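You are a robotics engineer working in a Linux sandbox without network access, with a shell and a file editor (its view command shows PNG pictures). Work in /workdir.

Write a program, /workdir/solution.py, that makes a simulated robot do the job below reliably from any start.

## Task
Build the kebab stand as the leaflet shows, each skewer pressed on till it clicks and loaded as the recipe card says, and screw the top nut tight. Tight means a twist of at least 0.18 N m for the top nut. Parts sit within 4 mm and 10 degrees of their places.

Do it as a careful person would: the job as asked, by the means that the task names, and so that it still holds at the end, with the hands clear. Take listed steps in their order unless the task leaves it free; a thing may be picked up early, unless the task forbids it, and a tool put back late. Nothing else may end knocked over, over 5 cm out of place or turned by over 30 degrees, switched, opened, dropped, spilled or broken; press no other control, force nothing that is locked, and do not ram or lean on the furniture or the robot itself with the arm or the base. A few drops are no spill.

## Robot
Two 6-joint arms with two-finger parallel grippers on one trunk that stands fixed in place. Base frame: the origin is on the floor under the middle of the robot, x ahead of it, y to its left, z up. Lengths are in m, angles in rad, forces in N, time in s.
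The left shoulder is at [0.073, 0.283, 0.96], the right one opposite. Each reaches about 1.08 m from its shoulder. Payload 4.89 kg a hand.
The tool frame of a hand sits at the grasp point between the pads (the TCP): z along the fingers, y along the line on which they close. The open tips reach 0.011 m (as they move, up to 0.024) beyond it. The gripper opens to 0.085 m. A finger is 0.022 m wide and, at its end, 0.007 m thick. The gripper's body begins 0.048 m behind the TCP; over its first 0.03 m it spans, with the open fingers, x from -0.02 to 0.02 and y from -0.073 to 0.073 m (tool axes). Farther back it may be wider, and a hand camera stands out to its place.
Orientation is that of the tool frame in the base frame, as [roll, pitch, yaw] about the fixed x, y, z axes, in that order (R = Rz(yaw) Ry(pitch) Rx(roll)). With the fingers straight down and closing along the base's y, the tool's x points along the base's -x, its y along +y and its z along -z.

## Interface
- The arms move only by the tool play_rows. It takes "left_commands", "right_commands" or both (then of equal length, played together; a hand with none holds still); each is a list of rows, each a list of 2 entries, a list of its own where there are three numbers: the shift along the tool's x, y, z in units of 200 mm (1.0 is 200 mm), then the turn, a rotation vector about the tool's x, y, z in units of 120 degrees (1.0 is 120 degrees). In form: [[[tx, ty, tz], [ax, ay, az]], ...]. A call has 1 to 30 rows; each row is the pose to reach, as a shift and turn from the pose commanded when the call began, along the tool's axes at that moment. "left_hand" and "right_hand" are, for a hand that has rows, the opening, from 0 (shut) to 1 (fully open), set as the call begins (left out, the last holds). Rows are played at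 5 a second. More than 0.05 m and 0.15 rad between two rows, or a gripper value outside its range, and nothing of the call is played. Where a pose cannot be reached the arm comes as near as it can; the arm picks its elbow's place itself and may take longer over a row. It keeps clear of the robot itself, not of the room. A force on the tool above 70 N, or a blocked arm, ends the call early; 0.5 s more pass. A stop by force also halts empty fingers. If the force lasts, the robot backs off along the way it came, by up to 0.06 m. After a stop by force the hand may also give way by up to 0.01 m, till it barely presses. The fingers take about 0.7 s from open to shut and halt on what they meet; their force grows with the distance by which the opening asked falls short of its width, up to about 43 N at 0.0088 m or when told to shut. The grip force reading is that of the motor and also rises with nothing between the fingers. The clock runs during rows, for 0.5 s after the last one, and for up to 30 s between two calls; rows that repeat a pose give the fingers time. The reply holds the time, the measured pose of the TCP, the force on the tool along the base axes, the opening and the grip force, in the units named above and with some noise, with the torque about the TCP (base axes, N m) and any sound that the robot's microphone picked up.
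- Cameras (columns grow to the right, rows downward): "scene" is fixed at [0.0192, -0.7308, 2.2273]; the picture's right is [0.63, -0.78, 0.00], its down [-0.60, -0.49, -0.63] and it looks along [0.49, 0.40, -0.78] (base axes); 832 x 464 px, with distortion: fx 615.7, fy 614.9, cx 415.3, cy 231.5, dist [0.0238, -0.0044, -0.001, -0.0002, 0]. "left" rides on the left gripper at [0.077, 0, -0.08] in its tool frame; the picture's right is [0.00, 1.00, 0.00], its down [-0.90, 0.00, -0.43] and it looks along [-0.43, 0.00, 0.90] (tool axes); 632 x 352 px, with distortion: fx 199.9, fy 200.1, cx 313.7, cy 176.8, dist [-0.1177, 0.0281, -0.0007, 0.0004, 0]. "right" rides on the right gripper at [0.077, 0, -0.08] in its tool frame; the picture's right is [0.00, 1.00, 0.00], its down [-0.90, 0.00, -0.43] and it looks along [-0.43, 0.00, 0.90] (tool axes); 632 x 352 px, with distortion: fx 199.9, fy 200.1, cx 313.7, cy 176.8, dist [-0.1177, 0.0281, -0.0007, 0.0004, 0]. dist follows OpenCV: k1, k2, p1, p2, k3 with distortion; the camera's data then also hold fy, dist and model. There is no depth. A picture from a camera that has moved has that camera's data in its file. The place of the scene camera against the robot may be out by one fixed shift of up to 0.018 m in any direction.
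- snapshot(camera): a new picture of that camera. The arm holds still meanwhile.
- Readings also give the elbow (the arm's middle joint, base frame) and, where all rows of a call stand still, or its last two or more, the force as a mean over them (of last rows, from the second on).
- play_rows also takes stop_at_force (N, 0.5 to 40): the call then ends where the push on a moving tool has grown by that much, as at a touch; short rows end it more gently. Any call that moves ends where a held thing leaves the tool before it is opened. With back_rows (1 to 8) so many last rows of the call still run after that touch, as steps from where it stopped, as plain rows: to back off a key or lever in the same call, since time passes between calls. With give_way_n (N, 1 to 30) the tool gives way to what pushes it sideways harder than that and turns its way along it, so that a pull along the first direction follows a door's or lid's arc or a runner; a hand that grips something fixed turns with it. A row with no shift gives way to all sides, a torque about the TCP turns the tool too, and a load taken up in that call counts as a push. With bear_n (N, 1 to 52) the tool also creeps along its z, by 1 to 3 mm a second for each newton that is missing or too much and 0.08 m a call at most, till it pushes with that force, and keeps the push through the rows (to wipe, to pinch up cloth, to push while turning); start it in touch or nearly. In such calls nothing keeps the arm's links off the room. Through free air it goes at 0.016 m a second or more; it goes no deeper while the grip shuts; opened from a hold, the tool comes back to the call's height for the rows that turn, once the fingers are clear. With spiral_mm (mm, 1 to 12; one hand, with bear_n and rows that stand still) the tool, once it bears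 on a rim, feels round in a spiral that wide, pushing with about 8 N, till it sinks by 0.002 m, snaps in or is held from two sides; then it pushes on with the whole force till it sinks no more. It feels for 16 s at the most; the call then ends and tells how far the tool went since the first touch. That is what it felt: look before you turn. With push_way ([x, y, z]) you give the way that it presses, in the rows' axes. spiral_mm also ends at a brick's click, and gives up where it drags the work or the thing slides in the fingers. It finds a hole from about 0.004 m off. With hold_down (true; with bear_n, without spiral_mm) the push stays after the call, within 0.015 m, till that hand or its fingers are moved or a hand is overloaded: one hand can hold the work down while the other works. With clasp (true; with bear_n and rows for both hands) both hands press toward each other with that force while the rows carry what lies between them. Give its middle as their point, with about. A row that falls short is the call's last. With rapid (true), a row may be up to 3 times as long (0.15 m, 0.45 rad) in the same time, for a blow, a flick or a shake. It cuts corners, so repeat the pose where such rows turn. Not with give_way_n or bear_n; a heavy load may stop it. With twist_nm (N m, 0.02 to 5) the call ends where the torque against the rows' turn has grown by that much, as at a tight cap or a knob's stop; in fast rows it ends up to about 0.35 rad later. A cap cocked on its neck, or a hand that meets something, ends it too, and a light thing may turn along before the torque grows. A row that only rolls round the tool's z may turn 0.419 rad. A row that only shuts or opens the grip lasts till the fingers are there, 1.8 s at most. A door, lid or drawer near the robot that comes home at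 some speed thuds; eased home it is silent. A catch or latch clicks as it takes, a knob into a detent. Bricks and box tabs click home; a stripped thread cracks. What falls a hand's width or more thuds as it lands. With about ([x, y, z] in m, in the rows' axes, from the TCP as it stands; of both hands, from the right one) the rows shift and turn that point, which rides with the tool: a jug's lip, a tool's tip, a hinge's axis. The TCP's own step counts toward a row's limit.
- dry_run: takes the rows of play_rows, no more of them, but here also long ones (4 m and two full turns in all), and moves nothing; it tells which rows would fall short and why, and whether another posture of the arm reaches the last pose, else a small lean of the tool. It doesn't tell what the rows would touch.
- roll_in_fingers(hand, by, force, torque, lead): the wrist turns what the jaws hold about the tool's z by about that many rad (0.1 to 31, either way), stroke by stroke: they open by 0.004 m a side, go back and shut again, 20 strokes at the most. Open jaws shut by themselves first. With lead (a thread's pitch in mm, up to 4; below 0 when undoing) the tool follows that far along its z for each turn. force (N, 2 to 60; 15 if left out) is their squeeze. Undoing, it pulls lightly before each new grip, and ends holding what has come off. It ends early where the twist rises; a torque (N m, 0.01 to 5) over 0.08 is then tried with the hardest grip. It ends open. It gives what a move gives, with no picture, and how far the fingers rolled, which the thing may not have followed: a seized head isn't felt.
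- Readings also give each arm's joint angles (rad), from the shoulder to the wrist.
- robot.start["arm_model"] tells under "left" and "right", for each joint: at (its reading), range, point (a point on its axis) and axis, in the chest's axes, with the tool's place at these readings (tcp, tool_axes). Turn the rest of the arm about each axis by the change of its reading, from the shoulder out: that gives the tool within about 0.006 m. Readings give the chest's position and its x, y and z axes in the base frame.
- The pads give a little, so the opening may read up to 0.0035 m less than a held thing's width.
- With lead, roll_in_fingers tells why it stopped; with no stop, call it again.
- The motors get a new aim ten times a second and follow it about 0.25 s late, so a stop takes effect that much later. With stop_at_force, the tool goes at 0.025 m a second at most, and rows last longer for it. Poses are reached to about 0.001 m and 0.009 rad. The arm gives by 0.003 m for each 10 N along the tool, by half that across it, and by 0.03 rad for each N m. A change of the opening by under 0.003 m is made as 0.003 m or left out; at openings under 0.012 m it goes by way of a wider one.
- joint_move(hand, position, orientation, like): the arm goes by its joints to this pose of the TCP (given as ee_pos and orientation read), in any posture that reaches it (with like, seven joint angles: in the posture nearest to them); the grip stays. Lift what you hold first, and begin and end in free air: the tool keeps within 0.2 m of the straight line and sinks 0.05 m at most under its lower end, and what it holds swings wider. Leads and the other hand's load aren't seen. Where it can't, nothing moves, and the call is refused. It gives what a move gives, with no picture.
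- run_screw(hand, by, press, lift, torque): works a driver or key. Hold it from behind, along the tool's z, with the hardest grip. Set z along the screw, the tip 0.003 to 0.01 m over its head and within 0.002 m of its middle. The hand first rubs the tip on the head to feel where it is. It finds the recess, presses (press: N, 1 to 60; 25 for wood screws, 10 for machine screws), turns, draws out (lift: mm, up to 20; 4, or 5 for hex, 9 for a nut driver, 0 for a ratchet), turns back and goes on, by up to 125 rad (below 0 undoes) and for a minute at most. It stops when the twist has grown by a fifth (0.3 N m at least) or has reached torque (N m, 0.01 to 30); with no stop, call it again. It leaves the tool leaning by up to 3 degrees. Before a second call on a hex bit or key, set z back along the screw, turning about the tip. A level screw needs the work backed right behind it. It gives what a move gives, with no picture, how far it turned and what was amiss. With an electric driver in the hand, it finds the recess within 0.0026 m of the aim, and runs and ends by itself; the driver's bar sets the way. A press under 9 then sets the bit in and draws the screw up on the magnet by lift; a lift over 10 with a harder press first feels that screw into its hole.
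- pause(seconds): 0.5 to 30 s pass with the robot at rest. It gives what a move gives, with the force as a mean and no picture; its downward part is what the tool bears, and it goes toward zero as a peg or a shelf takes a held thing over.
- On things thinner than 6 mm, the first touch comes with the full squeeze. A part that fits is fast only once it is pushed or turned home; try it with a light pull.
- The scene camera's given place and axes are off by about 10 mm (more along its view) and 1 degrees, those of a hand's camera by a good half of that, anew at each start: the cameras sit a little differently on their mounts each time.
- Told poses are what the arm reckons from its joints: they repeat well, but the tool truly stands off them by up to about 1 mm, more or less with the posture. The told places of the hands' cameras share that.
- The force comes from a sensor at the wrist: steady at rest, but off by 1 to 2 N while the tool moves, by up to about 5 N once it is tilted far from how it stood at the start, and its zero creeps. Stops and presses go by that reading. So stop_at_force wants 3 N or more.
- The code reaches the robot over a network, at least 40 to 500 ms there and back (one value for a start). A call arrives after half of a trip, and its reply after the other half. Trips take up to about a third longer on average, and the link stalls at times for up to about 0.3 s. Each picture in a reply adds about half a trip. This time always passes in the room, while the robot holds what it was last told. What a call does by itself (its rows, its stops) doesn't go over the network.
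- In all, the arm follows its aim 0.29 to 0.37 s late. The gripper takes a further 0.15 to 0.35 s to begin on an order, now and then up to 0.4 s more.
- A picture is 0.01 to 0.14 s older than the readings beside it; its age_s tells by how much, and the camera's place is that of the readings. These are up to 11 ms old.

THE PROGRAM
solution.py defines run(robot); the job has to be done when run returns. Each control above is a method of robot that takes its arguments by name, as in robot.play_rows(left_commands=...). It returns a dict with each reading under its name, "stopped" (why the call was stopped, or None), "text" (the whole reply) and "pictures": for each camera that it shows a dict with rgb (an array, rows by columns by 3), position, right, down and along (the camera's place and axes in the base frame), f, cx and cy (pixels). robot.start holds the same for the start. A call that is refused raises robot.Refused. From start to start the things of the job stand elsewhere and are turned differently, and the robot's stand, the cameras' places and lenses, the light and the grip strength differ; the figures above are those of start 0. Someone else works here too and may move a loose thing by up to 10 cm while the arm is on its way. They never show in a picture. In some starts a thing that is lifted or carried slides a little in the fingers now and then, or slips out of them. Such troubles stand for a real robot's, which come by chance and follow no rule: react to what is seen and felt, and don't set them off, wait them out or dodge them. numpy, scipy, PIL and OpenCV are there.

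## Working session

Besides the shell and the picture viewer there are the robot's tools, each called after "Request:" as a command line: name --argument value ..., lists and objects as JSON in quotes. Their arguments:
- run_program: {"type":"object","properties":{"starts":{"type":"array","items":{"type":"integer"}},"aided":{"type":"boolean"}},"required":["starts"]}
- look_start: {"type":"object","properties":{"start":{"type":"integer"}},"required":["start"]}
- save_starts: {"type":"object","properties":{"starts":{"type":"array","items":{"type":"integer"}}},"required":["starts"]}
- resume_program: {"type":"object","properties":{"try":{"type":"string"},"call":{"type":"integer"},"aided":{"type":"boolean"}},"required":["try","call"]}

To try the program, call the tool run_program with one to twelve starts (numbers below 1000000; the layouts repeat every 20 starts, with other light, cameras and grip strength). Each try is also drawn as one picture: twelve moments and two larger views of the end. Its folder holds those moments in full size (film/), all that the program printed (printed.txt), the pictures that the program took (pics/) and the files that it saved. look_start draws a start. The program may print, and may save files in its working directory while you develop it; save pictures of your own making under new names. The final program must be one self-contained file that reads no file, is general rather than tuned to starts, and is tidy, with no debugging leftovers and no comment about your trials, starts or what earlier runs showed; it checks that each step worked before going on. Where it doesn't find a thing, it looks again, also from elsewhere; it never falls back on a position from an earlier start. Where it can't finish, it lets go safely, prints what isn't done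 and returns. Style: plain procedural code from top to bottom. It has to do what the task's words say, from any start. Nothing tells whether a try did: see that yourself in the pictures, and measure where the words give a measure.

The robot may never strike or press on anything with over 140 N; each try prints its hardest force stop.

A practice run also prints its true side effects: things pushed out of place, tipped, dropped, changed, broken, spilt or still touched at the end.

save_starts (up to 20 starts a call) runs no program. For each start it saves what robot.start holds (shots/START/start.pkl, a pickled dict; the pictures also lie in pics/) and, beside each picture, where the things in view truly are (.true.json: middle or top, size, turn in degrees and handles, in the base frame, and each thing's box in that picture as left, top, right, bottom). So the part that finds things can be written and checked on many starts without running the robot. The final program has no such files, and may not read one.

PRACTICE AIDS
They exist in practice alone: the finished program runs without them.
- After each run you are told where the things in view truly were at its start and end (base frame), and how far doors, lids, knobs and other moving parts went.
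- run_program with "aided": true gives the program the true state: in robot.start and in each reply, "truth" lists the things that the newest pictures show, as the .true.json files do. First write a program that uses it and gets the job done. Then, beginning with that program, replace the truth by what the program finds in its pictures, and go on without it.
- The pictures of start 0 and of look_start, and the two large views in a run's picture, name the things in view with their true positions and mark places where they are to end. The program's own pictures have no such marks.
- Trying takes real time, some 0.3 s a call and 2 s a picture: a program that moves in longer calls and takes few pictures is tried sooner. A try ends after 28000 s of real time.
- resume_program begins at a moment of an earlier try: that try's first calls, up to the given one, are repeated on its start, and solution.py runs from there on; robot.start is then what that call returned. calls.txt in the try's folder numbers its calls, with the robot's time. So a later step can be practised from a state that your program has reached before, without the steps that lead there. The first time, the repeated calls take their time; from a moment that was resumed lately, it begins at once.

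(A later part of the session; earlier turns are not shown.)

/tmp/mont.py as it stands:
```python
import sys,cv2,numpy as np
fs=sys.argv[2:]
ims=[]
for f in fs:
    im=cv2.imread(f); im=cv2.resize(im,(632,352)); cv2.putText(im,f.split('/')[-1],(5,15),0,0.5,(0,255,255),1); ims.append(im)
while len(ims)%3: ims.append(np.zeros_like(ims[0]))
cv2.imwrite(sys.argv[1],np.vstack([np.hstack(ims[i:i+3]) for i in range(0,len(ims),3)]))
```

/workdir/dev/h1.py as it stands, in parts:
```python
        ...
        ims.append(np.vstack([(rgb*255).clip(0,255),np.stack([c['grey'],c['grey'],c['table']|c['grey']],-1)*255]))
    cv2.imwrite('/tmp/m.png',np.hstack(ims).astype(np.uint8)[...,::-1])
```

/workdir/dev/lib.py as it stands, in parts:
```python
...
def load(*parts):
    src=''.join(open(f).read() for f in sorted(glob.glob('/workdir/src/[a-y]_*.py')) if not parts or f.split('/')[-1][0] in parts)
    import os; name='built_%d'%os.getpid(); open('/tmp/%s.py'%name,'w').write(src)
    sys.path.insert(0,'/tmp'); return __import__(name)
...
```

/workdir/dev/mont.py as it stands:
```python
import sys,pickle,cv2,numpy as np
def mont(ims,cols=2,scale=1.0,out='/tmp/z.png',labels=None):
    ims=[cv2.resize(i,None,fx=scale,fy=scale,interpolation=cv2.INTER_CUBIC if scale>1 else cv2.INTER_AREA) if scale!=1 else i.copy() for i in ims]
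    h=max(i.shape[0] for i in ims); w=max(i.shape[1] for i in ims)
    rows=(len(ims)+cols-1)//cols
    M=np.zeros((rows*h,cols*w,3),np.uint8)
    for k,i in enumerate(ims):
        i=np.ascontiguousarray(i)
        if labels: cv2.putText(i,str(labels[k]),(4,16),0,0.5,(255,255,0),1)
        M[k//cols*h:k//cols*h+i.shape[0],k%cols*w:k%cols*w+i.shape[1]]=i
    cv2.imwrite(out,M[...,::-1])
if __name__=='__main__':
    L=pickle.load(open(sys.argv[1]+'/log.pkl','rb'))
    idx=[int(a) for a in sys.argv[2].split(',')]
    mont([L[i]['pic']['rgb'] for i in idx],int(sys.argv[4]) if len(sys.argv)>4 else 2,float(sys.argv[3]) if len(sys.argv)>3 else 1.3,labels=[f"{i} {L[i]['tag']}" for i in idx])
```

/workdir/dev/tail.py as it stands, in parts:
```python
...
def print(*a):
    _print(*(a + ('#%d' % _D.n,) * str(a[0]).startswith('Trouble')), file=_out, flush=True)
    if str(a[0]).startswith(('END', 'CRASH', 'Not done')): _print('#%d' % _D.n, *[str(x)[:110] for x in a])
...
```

```bash
cd /workdir/runs/055_start2016; python3 - <<'E'
import cv2,glob,numpy as np
fs=sorted(glob.glob('film/*.png'))
ims=[]
for f in fs:
    im=cv2.imread(f); h,w=im.shape[:2]
    c=im[int(h*.35):int(h*.65),int(w*.40):int(w*.62)]
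    c=cv2.resize(c,None,fx=2.5,fy=2.5,interpolation=cv2.INTER_CUBIC); cv2.putText(c,f,(5,15),0,0.5,(0,255,255),1); ims.append(c)
cv2.imwrite('/tmp/m.png',np.vstack([np.hstack(ims[i:i+4]) for i in range(0,12,4)]))
E
```

```text
(no output)
```

View /tmp/m.png

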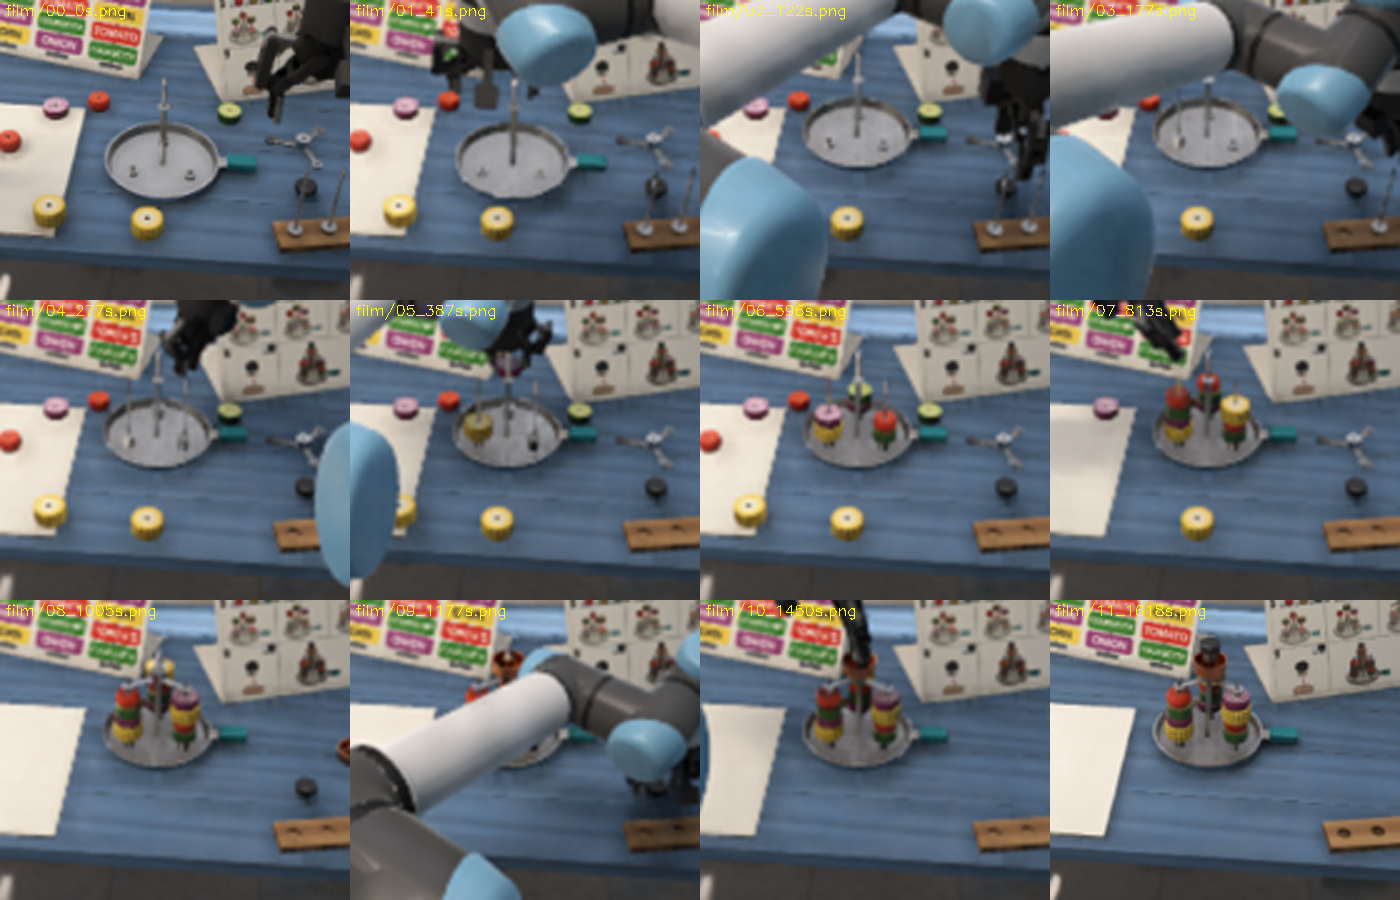

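```bash
cd /workdir/runs/055_start2016; python3 - <<'E'
import json,glob
for f in sorted(glob.glob('pics/0[0-7]*.json')):
    d=json.load(open(f)); print(f,[round(x,3) for x in d['position']],[round(x,2) for x in d['along']])
E
python3 /tmp/mont.py /tmp/m.png $(ls pics/*.png | head -22 | tail -15)
```

```text
pics/000_left.json [0.631, 0.311, 1.083] [0.43, -0.0, -0.9]
pics/000_right.json [0.523, -0.144, 1.128] [0.43, 0.0, -0.9]
pics/000_scene.json [0.023, 0.008, 1.492] [0.75, 0.06, -0.66]
pics/006_right.json [0.604, -0.519, 1.112] [0.43, 0.0, -0.9]
pics/009_right.json [0.792, -0.576, 1.101] [0.04, 0.43, -0.9]
pics/012_right.json [0.703, -0.319, 1.081] [0.43, -0.0, -0.9]
pics/015_right.json [0.815, -0.143, 1.091] [0.03, -0.43, -0.9]
pics/017_right.json [0.743, 0.084, 1.069] [-0.11, -0.32, -0.94]
pics/020_right.json [0.674, 0.08, 1.081] [0.27, -0.34, -0.9]
pics/022_right.json [0.615, -0.118, 1.103] [0.52, -0.0, -0.85]
pics/025_right.json [0.621, 0.052, 1.031] [0.71, 0.0, -0.7]
pics/027_right.json [0.691, -0.021, 1.061] [0.16, 0.4, -0.9]
pics/030_right.json [0.779, -0.006, 1.069] [-0.19, 0.28, -0.94]
pics/032_right.json [0.807, 0.045, 1.088] [0.06, -0.01, -1.0]
pics/039_left.json [0.603, 0.421, 1.109] [0.43, -0.0, -0.9]
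pics/042_left.json [0.693, 0.221, 1.079] [0.26, 0.34, -0.9]
pics/044_left.json [0.781, 0.186, 1.066] [-0.11, 0.32, -0.94]
pics/047_left.json [0.683, 0.05, 1.079] [0.44, 0.0, -0.9]
pics/049_left.json [0.732, 0.292, 1.058] [0.15, -0.4, -0.9]
pics/052_left.json [0.82, 0.275, 1.066] [-0.2, -0.27, -0.94]
pics/054_left.json [0.869, 0.225, 1.086] [0.05, 0.01, -1.0]
pics/058_left.json [0.671, 0.15, 1.024] [0.93, 0.0, -0.36]
pics/062_left.json [0.713, -0.243, 0.992] [-0.08, 0.42, -0.9]
pics/068_left.json [0.712, -0.243, 0.936] [-0.07, 0.42, -0.9]
pics/070_left.json [0.712, -0.243, 0.976] [-0.07, 0.42, -0.9]
pics/074_left.json [0.894, 0.012, 1.0] [-0.07, 0.42, -0.9]
```

View /tmp/m.png

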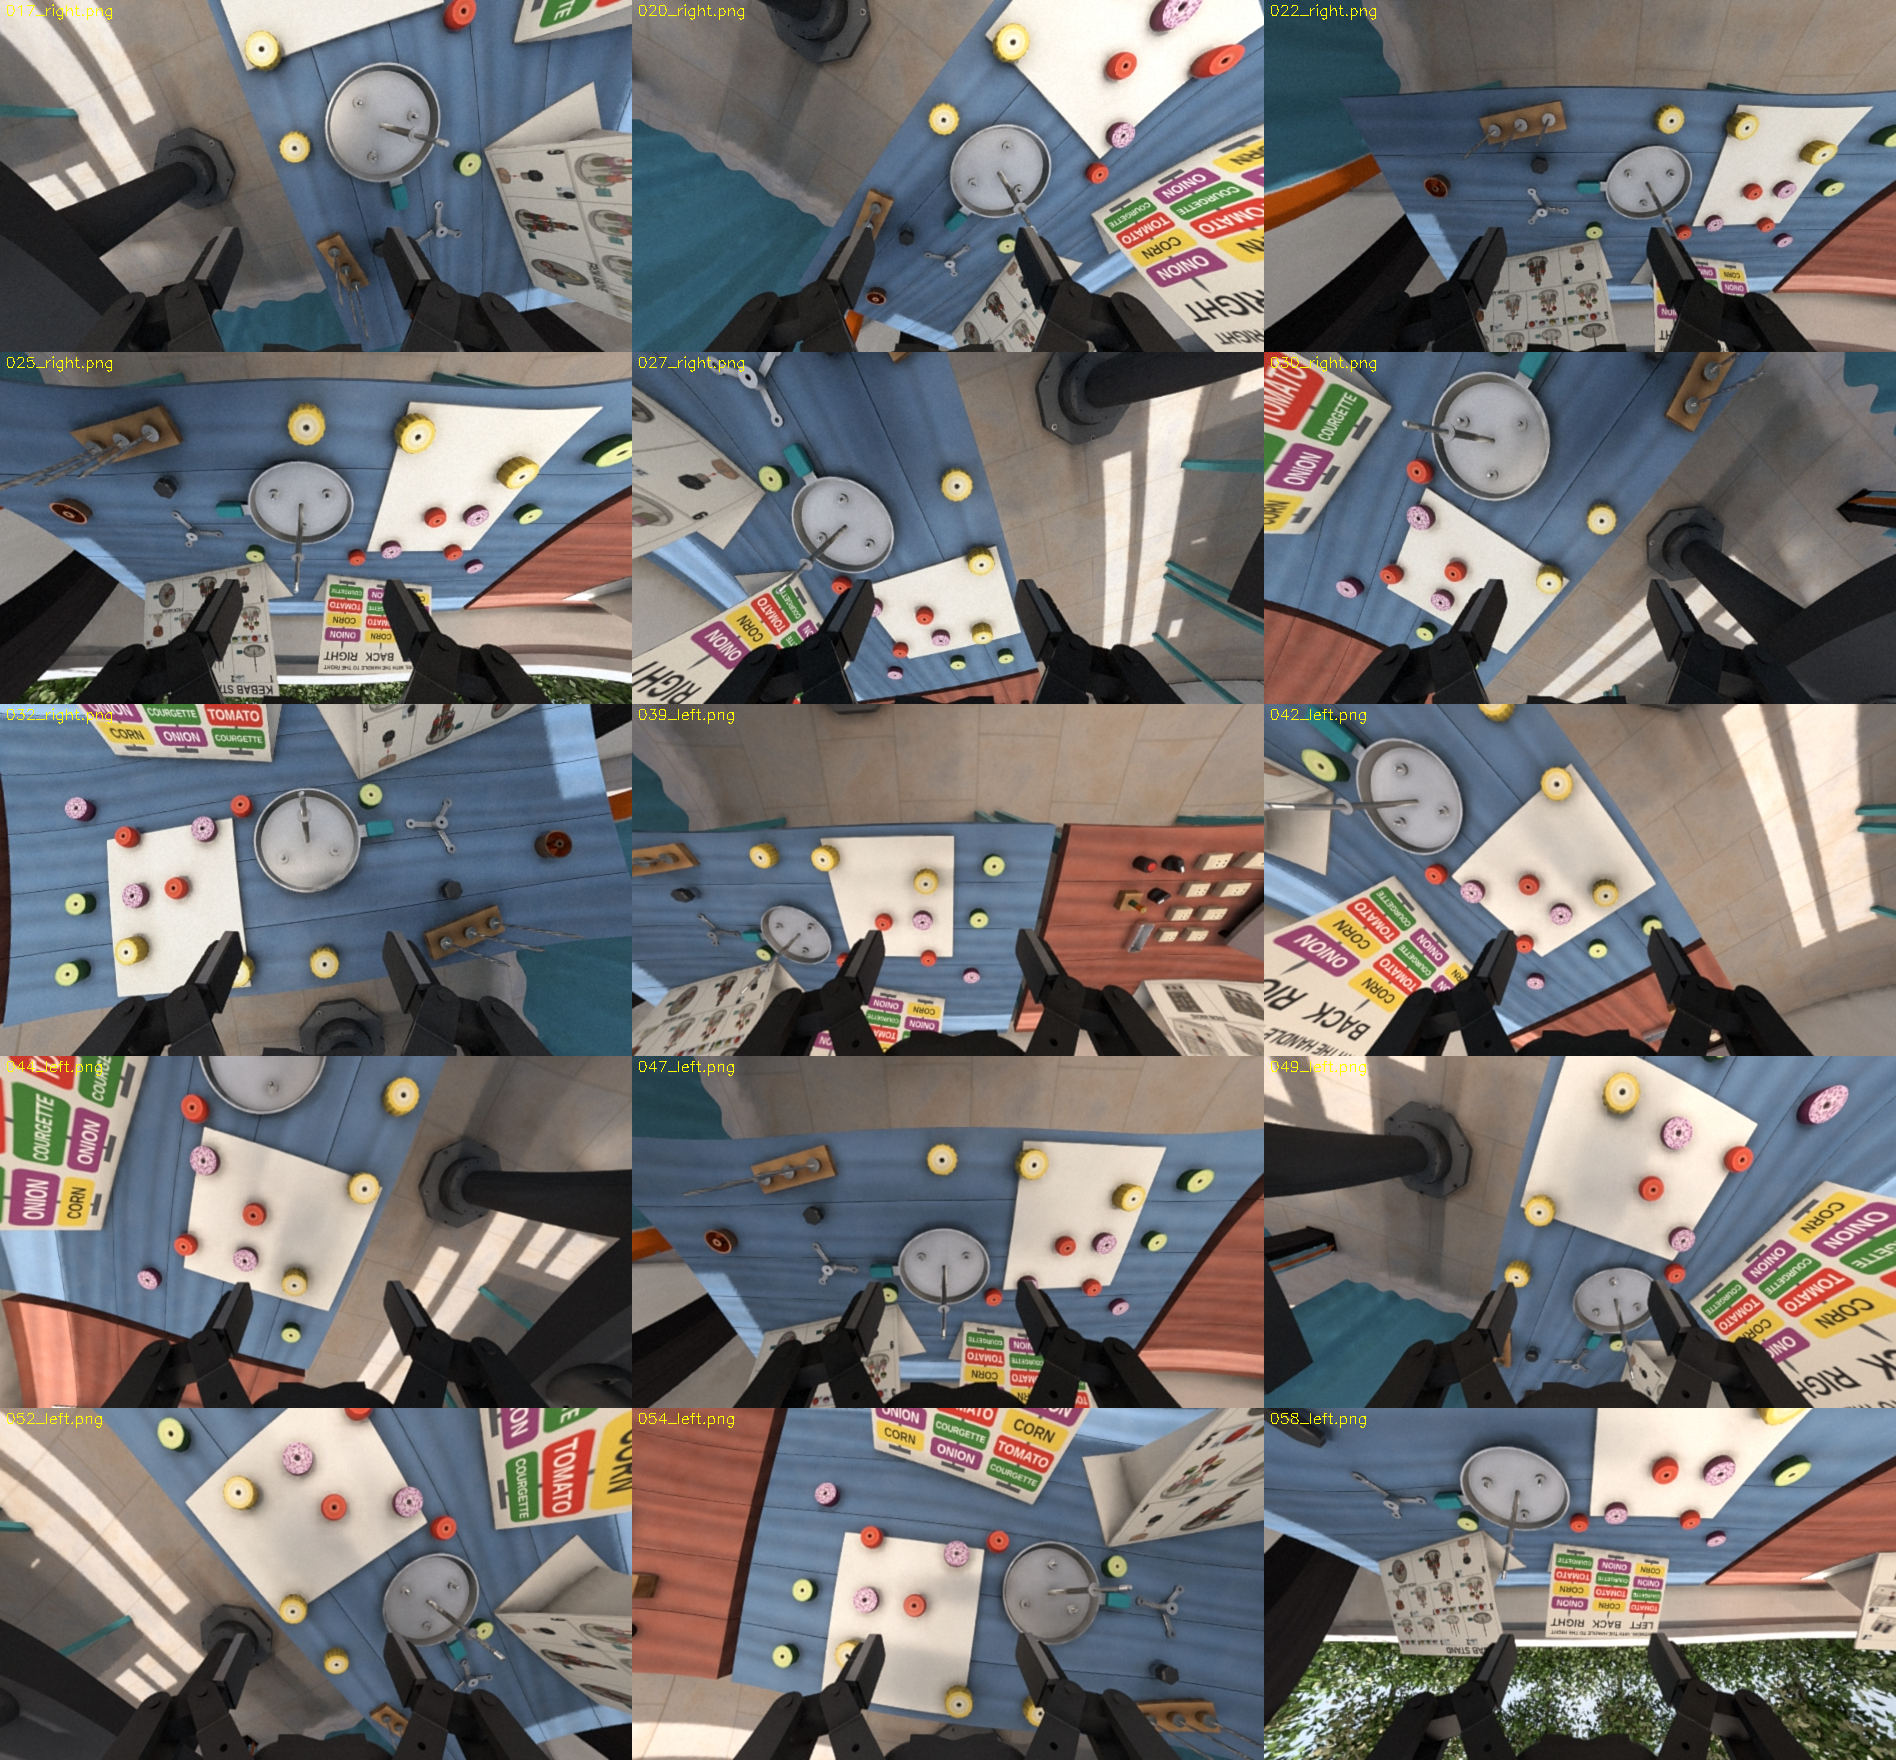

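```bash
cd /workdir; python3 - <<'E'
import cv2,glob,numpy as np
ims=[]
for d in sorted(glob.glob('runs/055_*')):
    fs=sorted(glob.glob(d+'/film/*.png'))
    a=cv2.imread(fs[-1])
    big=cv2.imread(d+'/film.png')[621:978,:640]
    m=(big[...,0]>220)&(big[...,2]>220)&(big[...,1]<60)
    ys,xs=np.nonzero(m)
    if len(xs)==0: cx,cy=a.shape[1]//2,a.shape[0]//2
    else: cx,cy=int(np.median(xs)*a.shape[1]/640),int(np.median(ys)*a.shape[0]/357)
    p=cv2.copyMakeBorder(a,60,60,60,60,0)[cy+10:cy+100,cx+15:cx+105]
    c=cv2.resize(p,(400,400),interpolation=cv2.INTER_CUBIC); cv2.putText(c,d[-4:],(5,15),0,0.6,(0,255,255),1); ims.append(c)
cv2.imwrite('/tmp/m.png',np.vstack([np.hstack(ims[i:i+4]) for i in range(0,12,4)]))
E
grep -n "def screw_tight" -A75 solution.py
```

```text
1733:def screw_tight(nut):
1734-    """Run the gripped nut down its thread stroke by stroke, then press down on it and pull it tight."""
1735-    hand, width, step = nut.plan.hand, GRIP["nut"][2], STROKE / 4
1736-    home = job.pose[hand][3]
1737-    job.grasp[1, 3] = 0.0       # the fingers hold it midway between them
1738-    poses = turned_poses(job.pose[hand], held_pose(hand)[:3, 3], step * np.arange(-9, 10))
1739-    free = clearance(hand, poses, width + PLAY, obstacles(nut)) > 0.002
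1740-    first = home - step * max(np.argmin(np.append(free[8::-1], False)), 4)
1741-    last = min(home + step * np.argmin(np.append(free[10:], False)), first + 10 * step)
1742-    snug, turned = False, 0.0
1743-    while turned < 20 * np.pi:
1744-        start, pressing = job.pose[hand][3], snug
1745-        if pressing:
1746-            press = dict(bear_n=12, push_way=downward(hand))
1747-            play(hand, np.array([job.tool[hand]] * 6), **press)
1748-            if turn_about_nut(hand, max(first - start, -0.45), 0.016, twist_nm=0.28, **press):
1749-                return
1750-        snug = not pressing and turn_about_nut(hand, first - start, 0.1, THREAD_PITCH, twist_nm=0.1)
1751-        stroke = job.pose[hand][3] - start
1752-        turned -= stroke
1753-        nut.pose = nut.pose @ frame(stroke * THREAD_PITCH / (2 * np.pi) * UP, stroke)
1754-        set_opening(hand, width + PLAY)
1755-        turn_about_nut(hand, STROKE * ((last - job.pose[hand][3] + 0.1) // STROKE), 0.12)
1756-        if pressing:
1757-            bring_to(hand, nut.pose[:2, 3], nut.pose[2, 3])
1758-        close_on(hand, "nut")
1759-    raise Trouble("the nut turns without getting tight")
1760-
1761-
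1762-def fit_nut():
1763-    nut = stack(None)[-1]
1764-    if nut.kind == "nut":
1765-        yaw = nut.plan.yaw + wrap(yaw_of(nut.pose) + STROKE / 2 - nut.plan.yaw, STROKE)
1766-        grip(nut, nut.plan.hand, grip_poses("nut", [nut.pose[:3, 3]], [yaw], nut.plan.tilt)[0, 0], hover=0.03)
1767-    else:
1768-        nut = fetch("nut")
1769-        thread(nut)
1770-        nut.pose = held_pose(nut.plan.hand)
1771-        close_on(nut.plan.hand, "nut")
1772-    screw_tight(nut)
1773-    leave_on_stand(nut)
1774-
1775-
1776-# ---------------------------------------------------------------- the job
1777-
1778-def back_off():
1779-    """Lift the hand clear; what it still holds goes back to where it came from."""
1780-    hand = job.hand
1781-    if job.held:
1782-        if np.linalg.norm((held_pose(hand) - job.stand.pose)[:2, 3]) < SIZE["stand"][0]:
1783-            rise_to(hand, job.pose[hand][2] + stand_goal(job.held.kind).hover - held_pose(hand)[2, 3])
1784-        put_down(job.way_back)
1785-    elif job.pose[hand][2] < 0.96:
1786-        set_opening(hand, min(job.width[hand] + PLAY, 0.085))
1787-        rise_to(hand, 0.96)
1788-
1789-
1790-def persist(step, *arguments):
1791-    """Do a step; after a trouble, back off, look over the table again and try once more."""
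1792-    for attempt in range(ATTEMPTS):
1793-        try:
1794-            if attempt:
1795-                back_off()
1796-                if step is not survey:
1797-                    recover(survey())
1798-            return step(*arguments)
1799-        except Trouble as trouble:
1800-            print(f"Trouble: {trouble}.")
1801-            last_trouble = trouble
1802-    raise last_trouble
1803-
1804-
1805-def prepare(robot):
1806-    chest = np.array(robot.start["chest position"])
1807-    job.robot, job.hand, job.held, job.clicked = robot, "left", None, False
1808-    job.shoulder = {hand: chest + robot.start["arm_model"][hand]["point"][0] for hand in SIDE}
```

View /tmp/m.png

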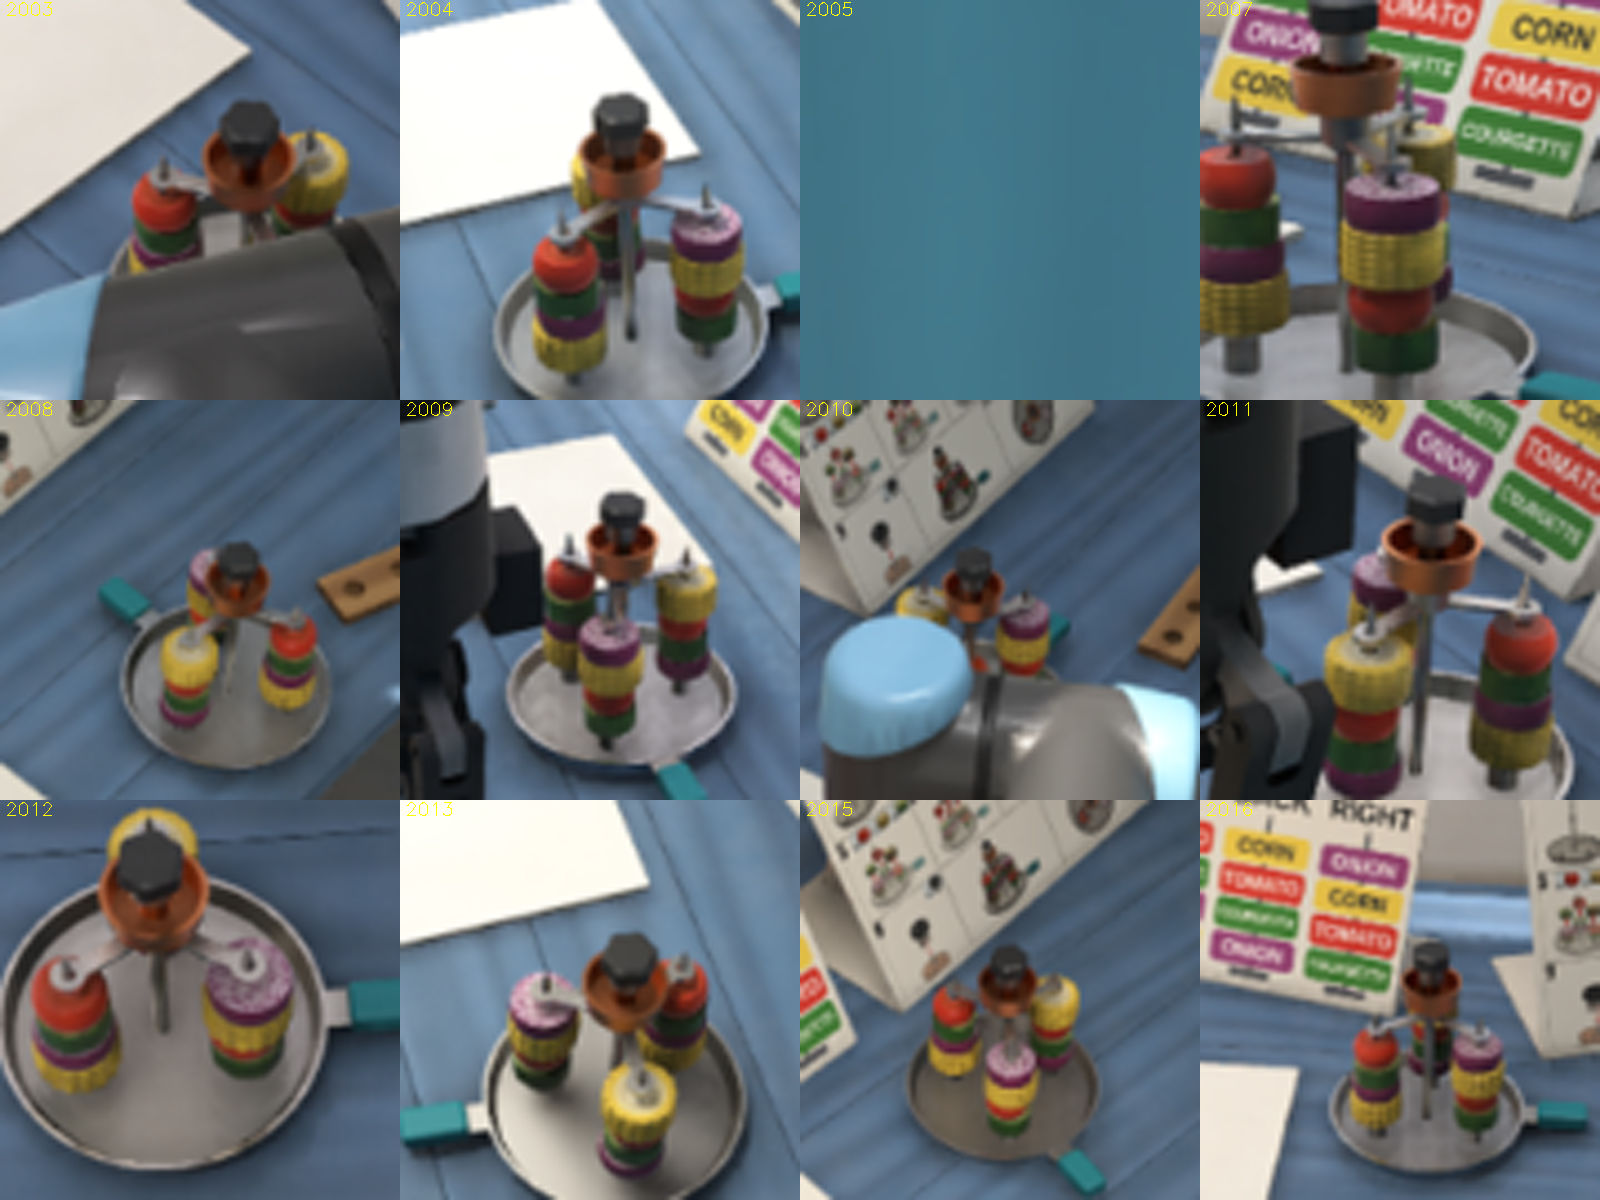

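View /workdir/runs/055_start2005/film.png

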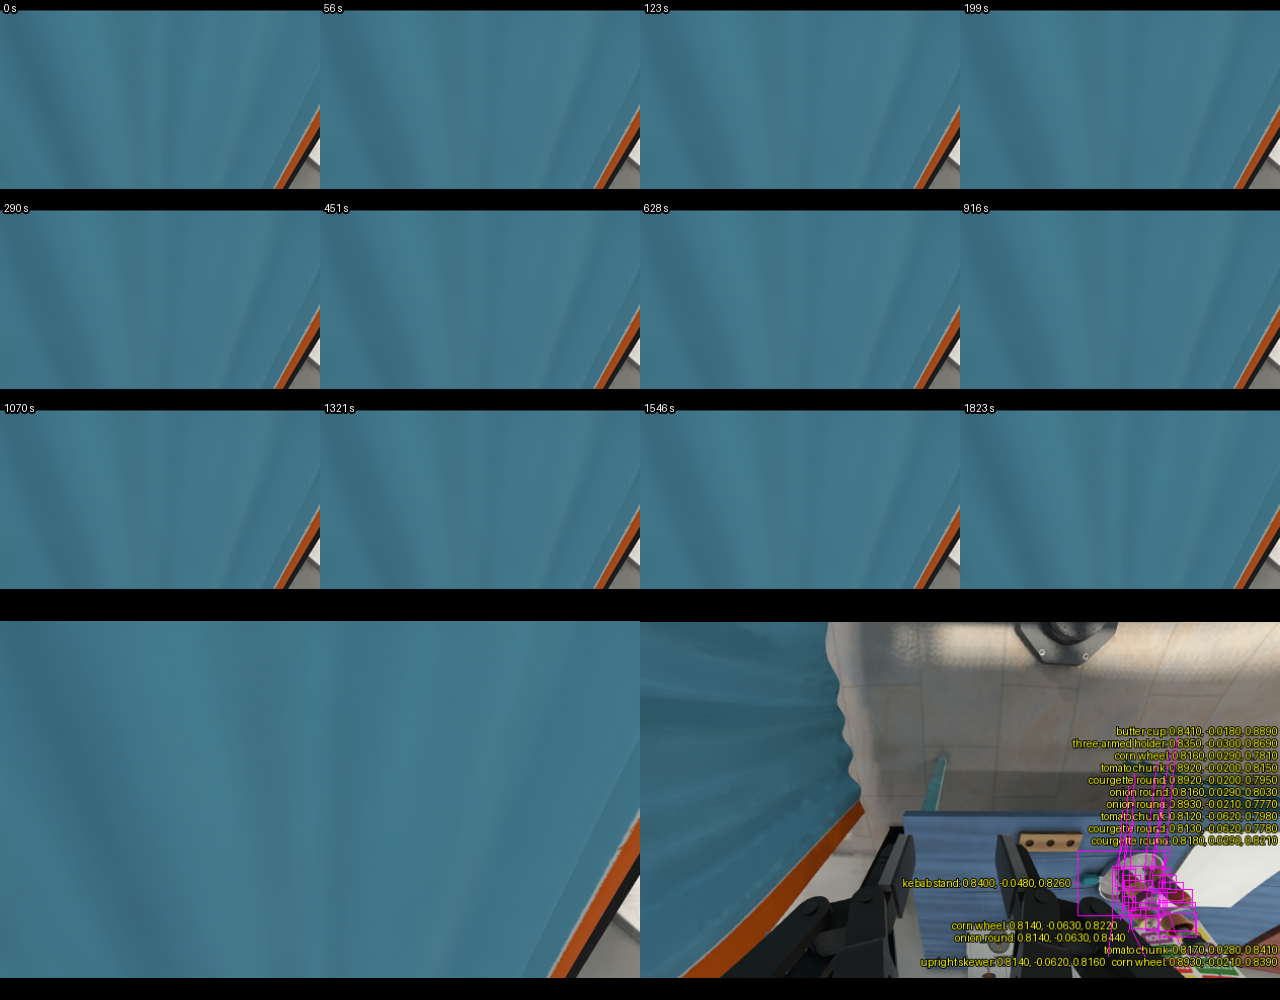

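```bash
cd /workdir/runs/055_start2005; cat printed.txt; ls pics | grep png | sort -n | tail -40 | tr '\n' ' '; tail -1 calls.txt; cd /workdir; grep -n "^def " solution.py | tr '\n' ' ' | cut -c1-6000
```

```text
Trouble: the onion slipped out of the right hand.
Trouble: the nut does not go on.
538_left.png 542_left.png 548_left.png 558_right.png 563_right.png 568_right.png 575_right.png 580_left.png 586_left.png 590_left.png 599_left.png 604_right.png 609_right.png 613_right.png 627_right.png 632_right.png 636_right.png 656_right.png 662_right.png 666_right.png 719_right.png 721_right.png 723_right.png 725_right.png 727_right.png 730_right.png 732_right.png 734_right.png 736_right.png 738_right.png 740_right.png 745_left.png 747_left.png 749_left.png 751_left.png 753_left.png 755_left.png 761_right.png 766_right.png 770_right.png 816 1822.5 s play_rows
56:def wrap(angle, period=2 * np.pi): 60:def heading(angle): 65:def frame(position, yaw=0.0): 72:def yaw_of(pose): 76:def lean_of(pose): 80:def apply(pose, points): 84:def tool_frames(poses): 97:def finger_reach(width): 101:def gripper_boxes(width): 118:def make_view(hand, picture, tool, width): 149:def camera(view, mount=None): 155:def project(view, points, mount=None): 169:def sample(image, pixels): 175:def ground_grid(step, height, area=WORK_AREA): 180:def in_hues(hsv, first, last, least_saturation): 184:def colour_classes(rgb): 206:def colour_maps(views, height, area=WORK_AREA): 222:def mean_under(image, stencil, reach): 229:def ring_mean(image, inner, outer): 233:def bar_mean(image, yaws, start, end, half_width): 242:def likeness(kind, maps): 269:def candidates(kind, maps, count, allowed=True): 282:def food_candidates(maps, most, allowed): 293:def board_distance(points): 299:def floor_under(points): 305:def find_table(maps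, things=()): 322:def table_margin(points): 328:def sign_margin(points): 333:def on_table(points): 339:def find_hole(view, guess, reach): 362:def peak_offset(before, peak, after): 366:def hole_errors(views, tops, reach): 382:def calibrate(hand, views): 407:def food_pose(kind, place, views): 427:def nearest_level(height): 446:def circle(radius, height, weights, count, depth=0.0, centre=(0, 0, 0)): 452:def straight(start, end, weights, count, depth=0.0): 458:def edge_rows(points, normals, depth, weights): 464:def turned_copies(rows, count): 472:def outline(kind): 500:def visible_edges(rows, pose, view, blockers): 518:def edge_strength(rows, view, pixels, across): 525:def search_pose(rows, pose, views, blockers, shifts, yaws=(0.0,)): 540:def fit_pose(rows, pose, views, blockers, freedoms): 572:def measure(kind, pose, views, reach, yaws=(0.0,), blockers=NO_BALLS): 582:def shows(view, kind, pose, blockers): 596:def read_recipe(view): 633:def row_of_balls(start, end, radius): 638:def ring_of_balls(ring, height, radius): 643:def balls_of(kind, pose): 664:def sign_balls(): 674:def obstacles(without=None): 679:def arm_layout(hand, poses): 704:def clearance(hand, poses, width, balls, load=NO_BALLS, overreach=0.0): 731:def between(start, end, step=0.009): 736:def way_length(start, end): 741:def plan_way(hand, start, goal, width, load): 791:def grip_poses(kind, places, yaws, tilt): 801:def way_down_costs(hand, kind, poses, balls, least=0.002): 808:def pick_options(hand, thing, tilt, balls): 822:def place_options(hand, kind, goal, yaws, tilt, balls): 837:def plan_carry(thing, goal, hands=SIDE): 863:def stack(peg): 869:def stand_goal(kind, peg=None): 887:def free_spots(thing): 906:def plan_step(pieces, goal): 932:def unit(vectors): 936:def axis_frame(position, axis): 943:def floor_gap(kind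, bases, axes): 951:def apart(points, things, distance): 955:def weighed(views, weights): 961:def mean_over(views, cue, points, *arguments): 973:def bar_cue(view, sight, points, ways, inner, outer): 985:def drum_cue(view, sight, bases, axes, kind): 1006:def rod_search(area, views, others): 1033:def lump_search(kind, area, views, others): 1051:def find_fallen(thing, area, views): 1074:def seen_standing(thing, views): 1092:def fallen_grips(hand, thing, station, balls): 1108:def plan_righting(thing): 1142:def note(reply): 1155:def send(hand, tools, **options): 1167:def wait(hand, rows=3): 1171:def grips(hand, kind): 1177:def held_pose(hand): 1181:def carries(hand): 1190:def play(hand, tools, **options): 1207:def eased(count): 1213:def move(hand, goal): 1225:def shift(hand, offset): 1237:def rise_to(hand, height): 1245:def lower(hand, depth, step, force=4): 1251:def set_opening(hand, width): 1255:def downward(hand): 1260:def travel(hand, goal): 1270:def look(hand): 1291:def new_thing(kind, pose): 1295:def loose(kind): 1299:def lacking(kind): 1305:def middle_of(thing): 1309:def steep_views(views, place): 1315:def move_stand(pose): 1324:def survey(): 1342:def look_round(thing): 1360:def take_stock(views): 1393:def learn_recipe(): 1404:def carrying_pose(place, height, yaw, tilt): 1411:def bring_to(hand, place, height): 1420:def note_slide(hand, depth): 1425:def close_softly(hand, kind): 1439:def close_firmly(hand, kind): 1445:def close_on(hand, kind): 1450:def grip(thing, hand, planned, hover=HOVER): 1470:def take(thing, plan): 1488:def set_down(hand, goal): 1501:def put_down(plan): 1509:def fetch(kind, peg=None): 1522:def clear_behind_stand(): 1538:def turn_up(thing): 1554:def stand_up(thing, views): 1568:def recover(views): 1591:def check_stand(view): 1604:def bring_over_rod(thing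): 1616:def feel_for_hole(thing, goal): 1631:def thread(thing): 1645:def leave_on_stand(thing): 1651:def fit_skewer(peg): 1659:def press_home(skewer): 1680:def fit_food(kind, peg, layer): 1689:def fit_on_post(kind): 1707:def make_sure_of(thing): 1718:def turned_poses(pose, axis, angles): 1726:def turn_about_nut(hand, angle, row, pitch=0.0, **options): 1733:def screw_tight(nut): 1762:def fit_nut(): 1778:def back_off(): 1790:def persist(step, *arguments): 1805:def prepare(robot): 1819:def withdraw(): 1829:def run(robot): 
```

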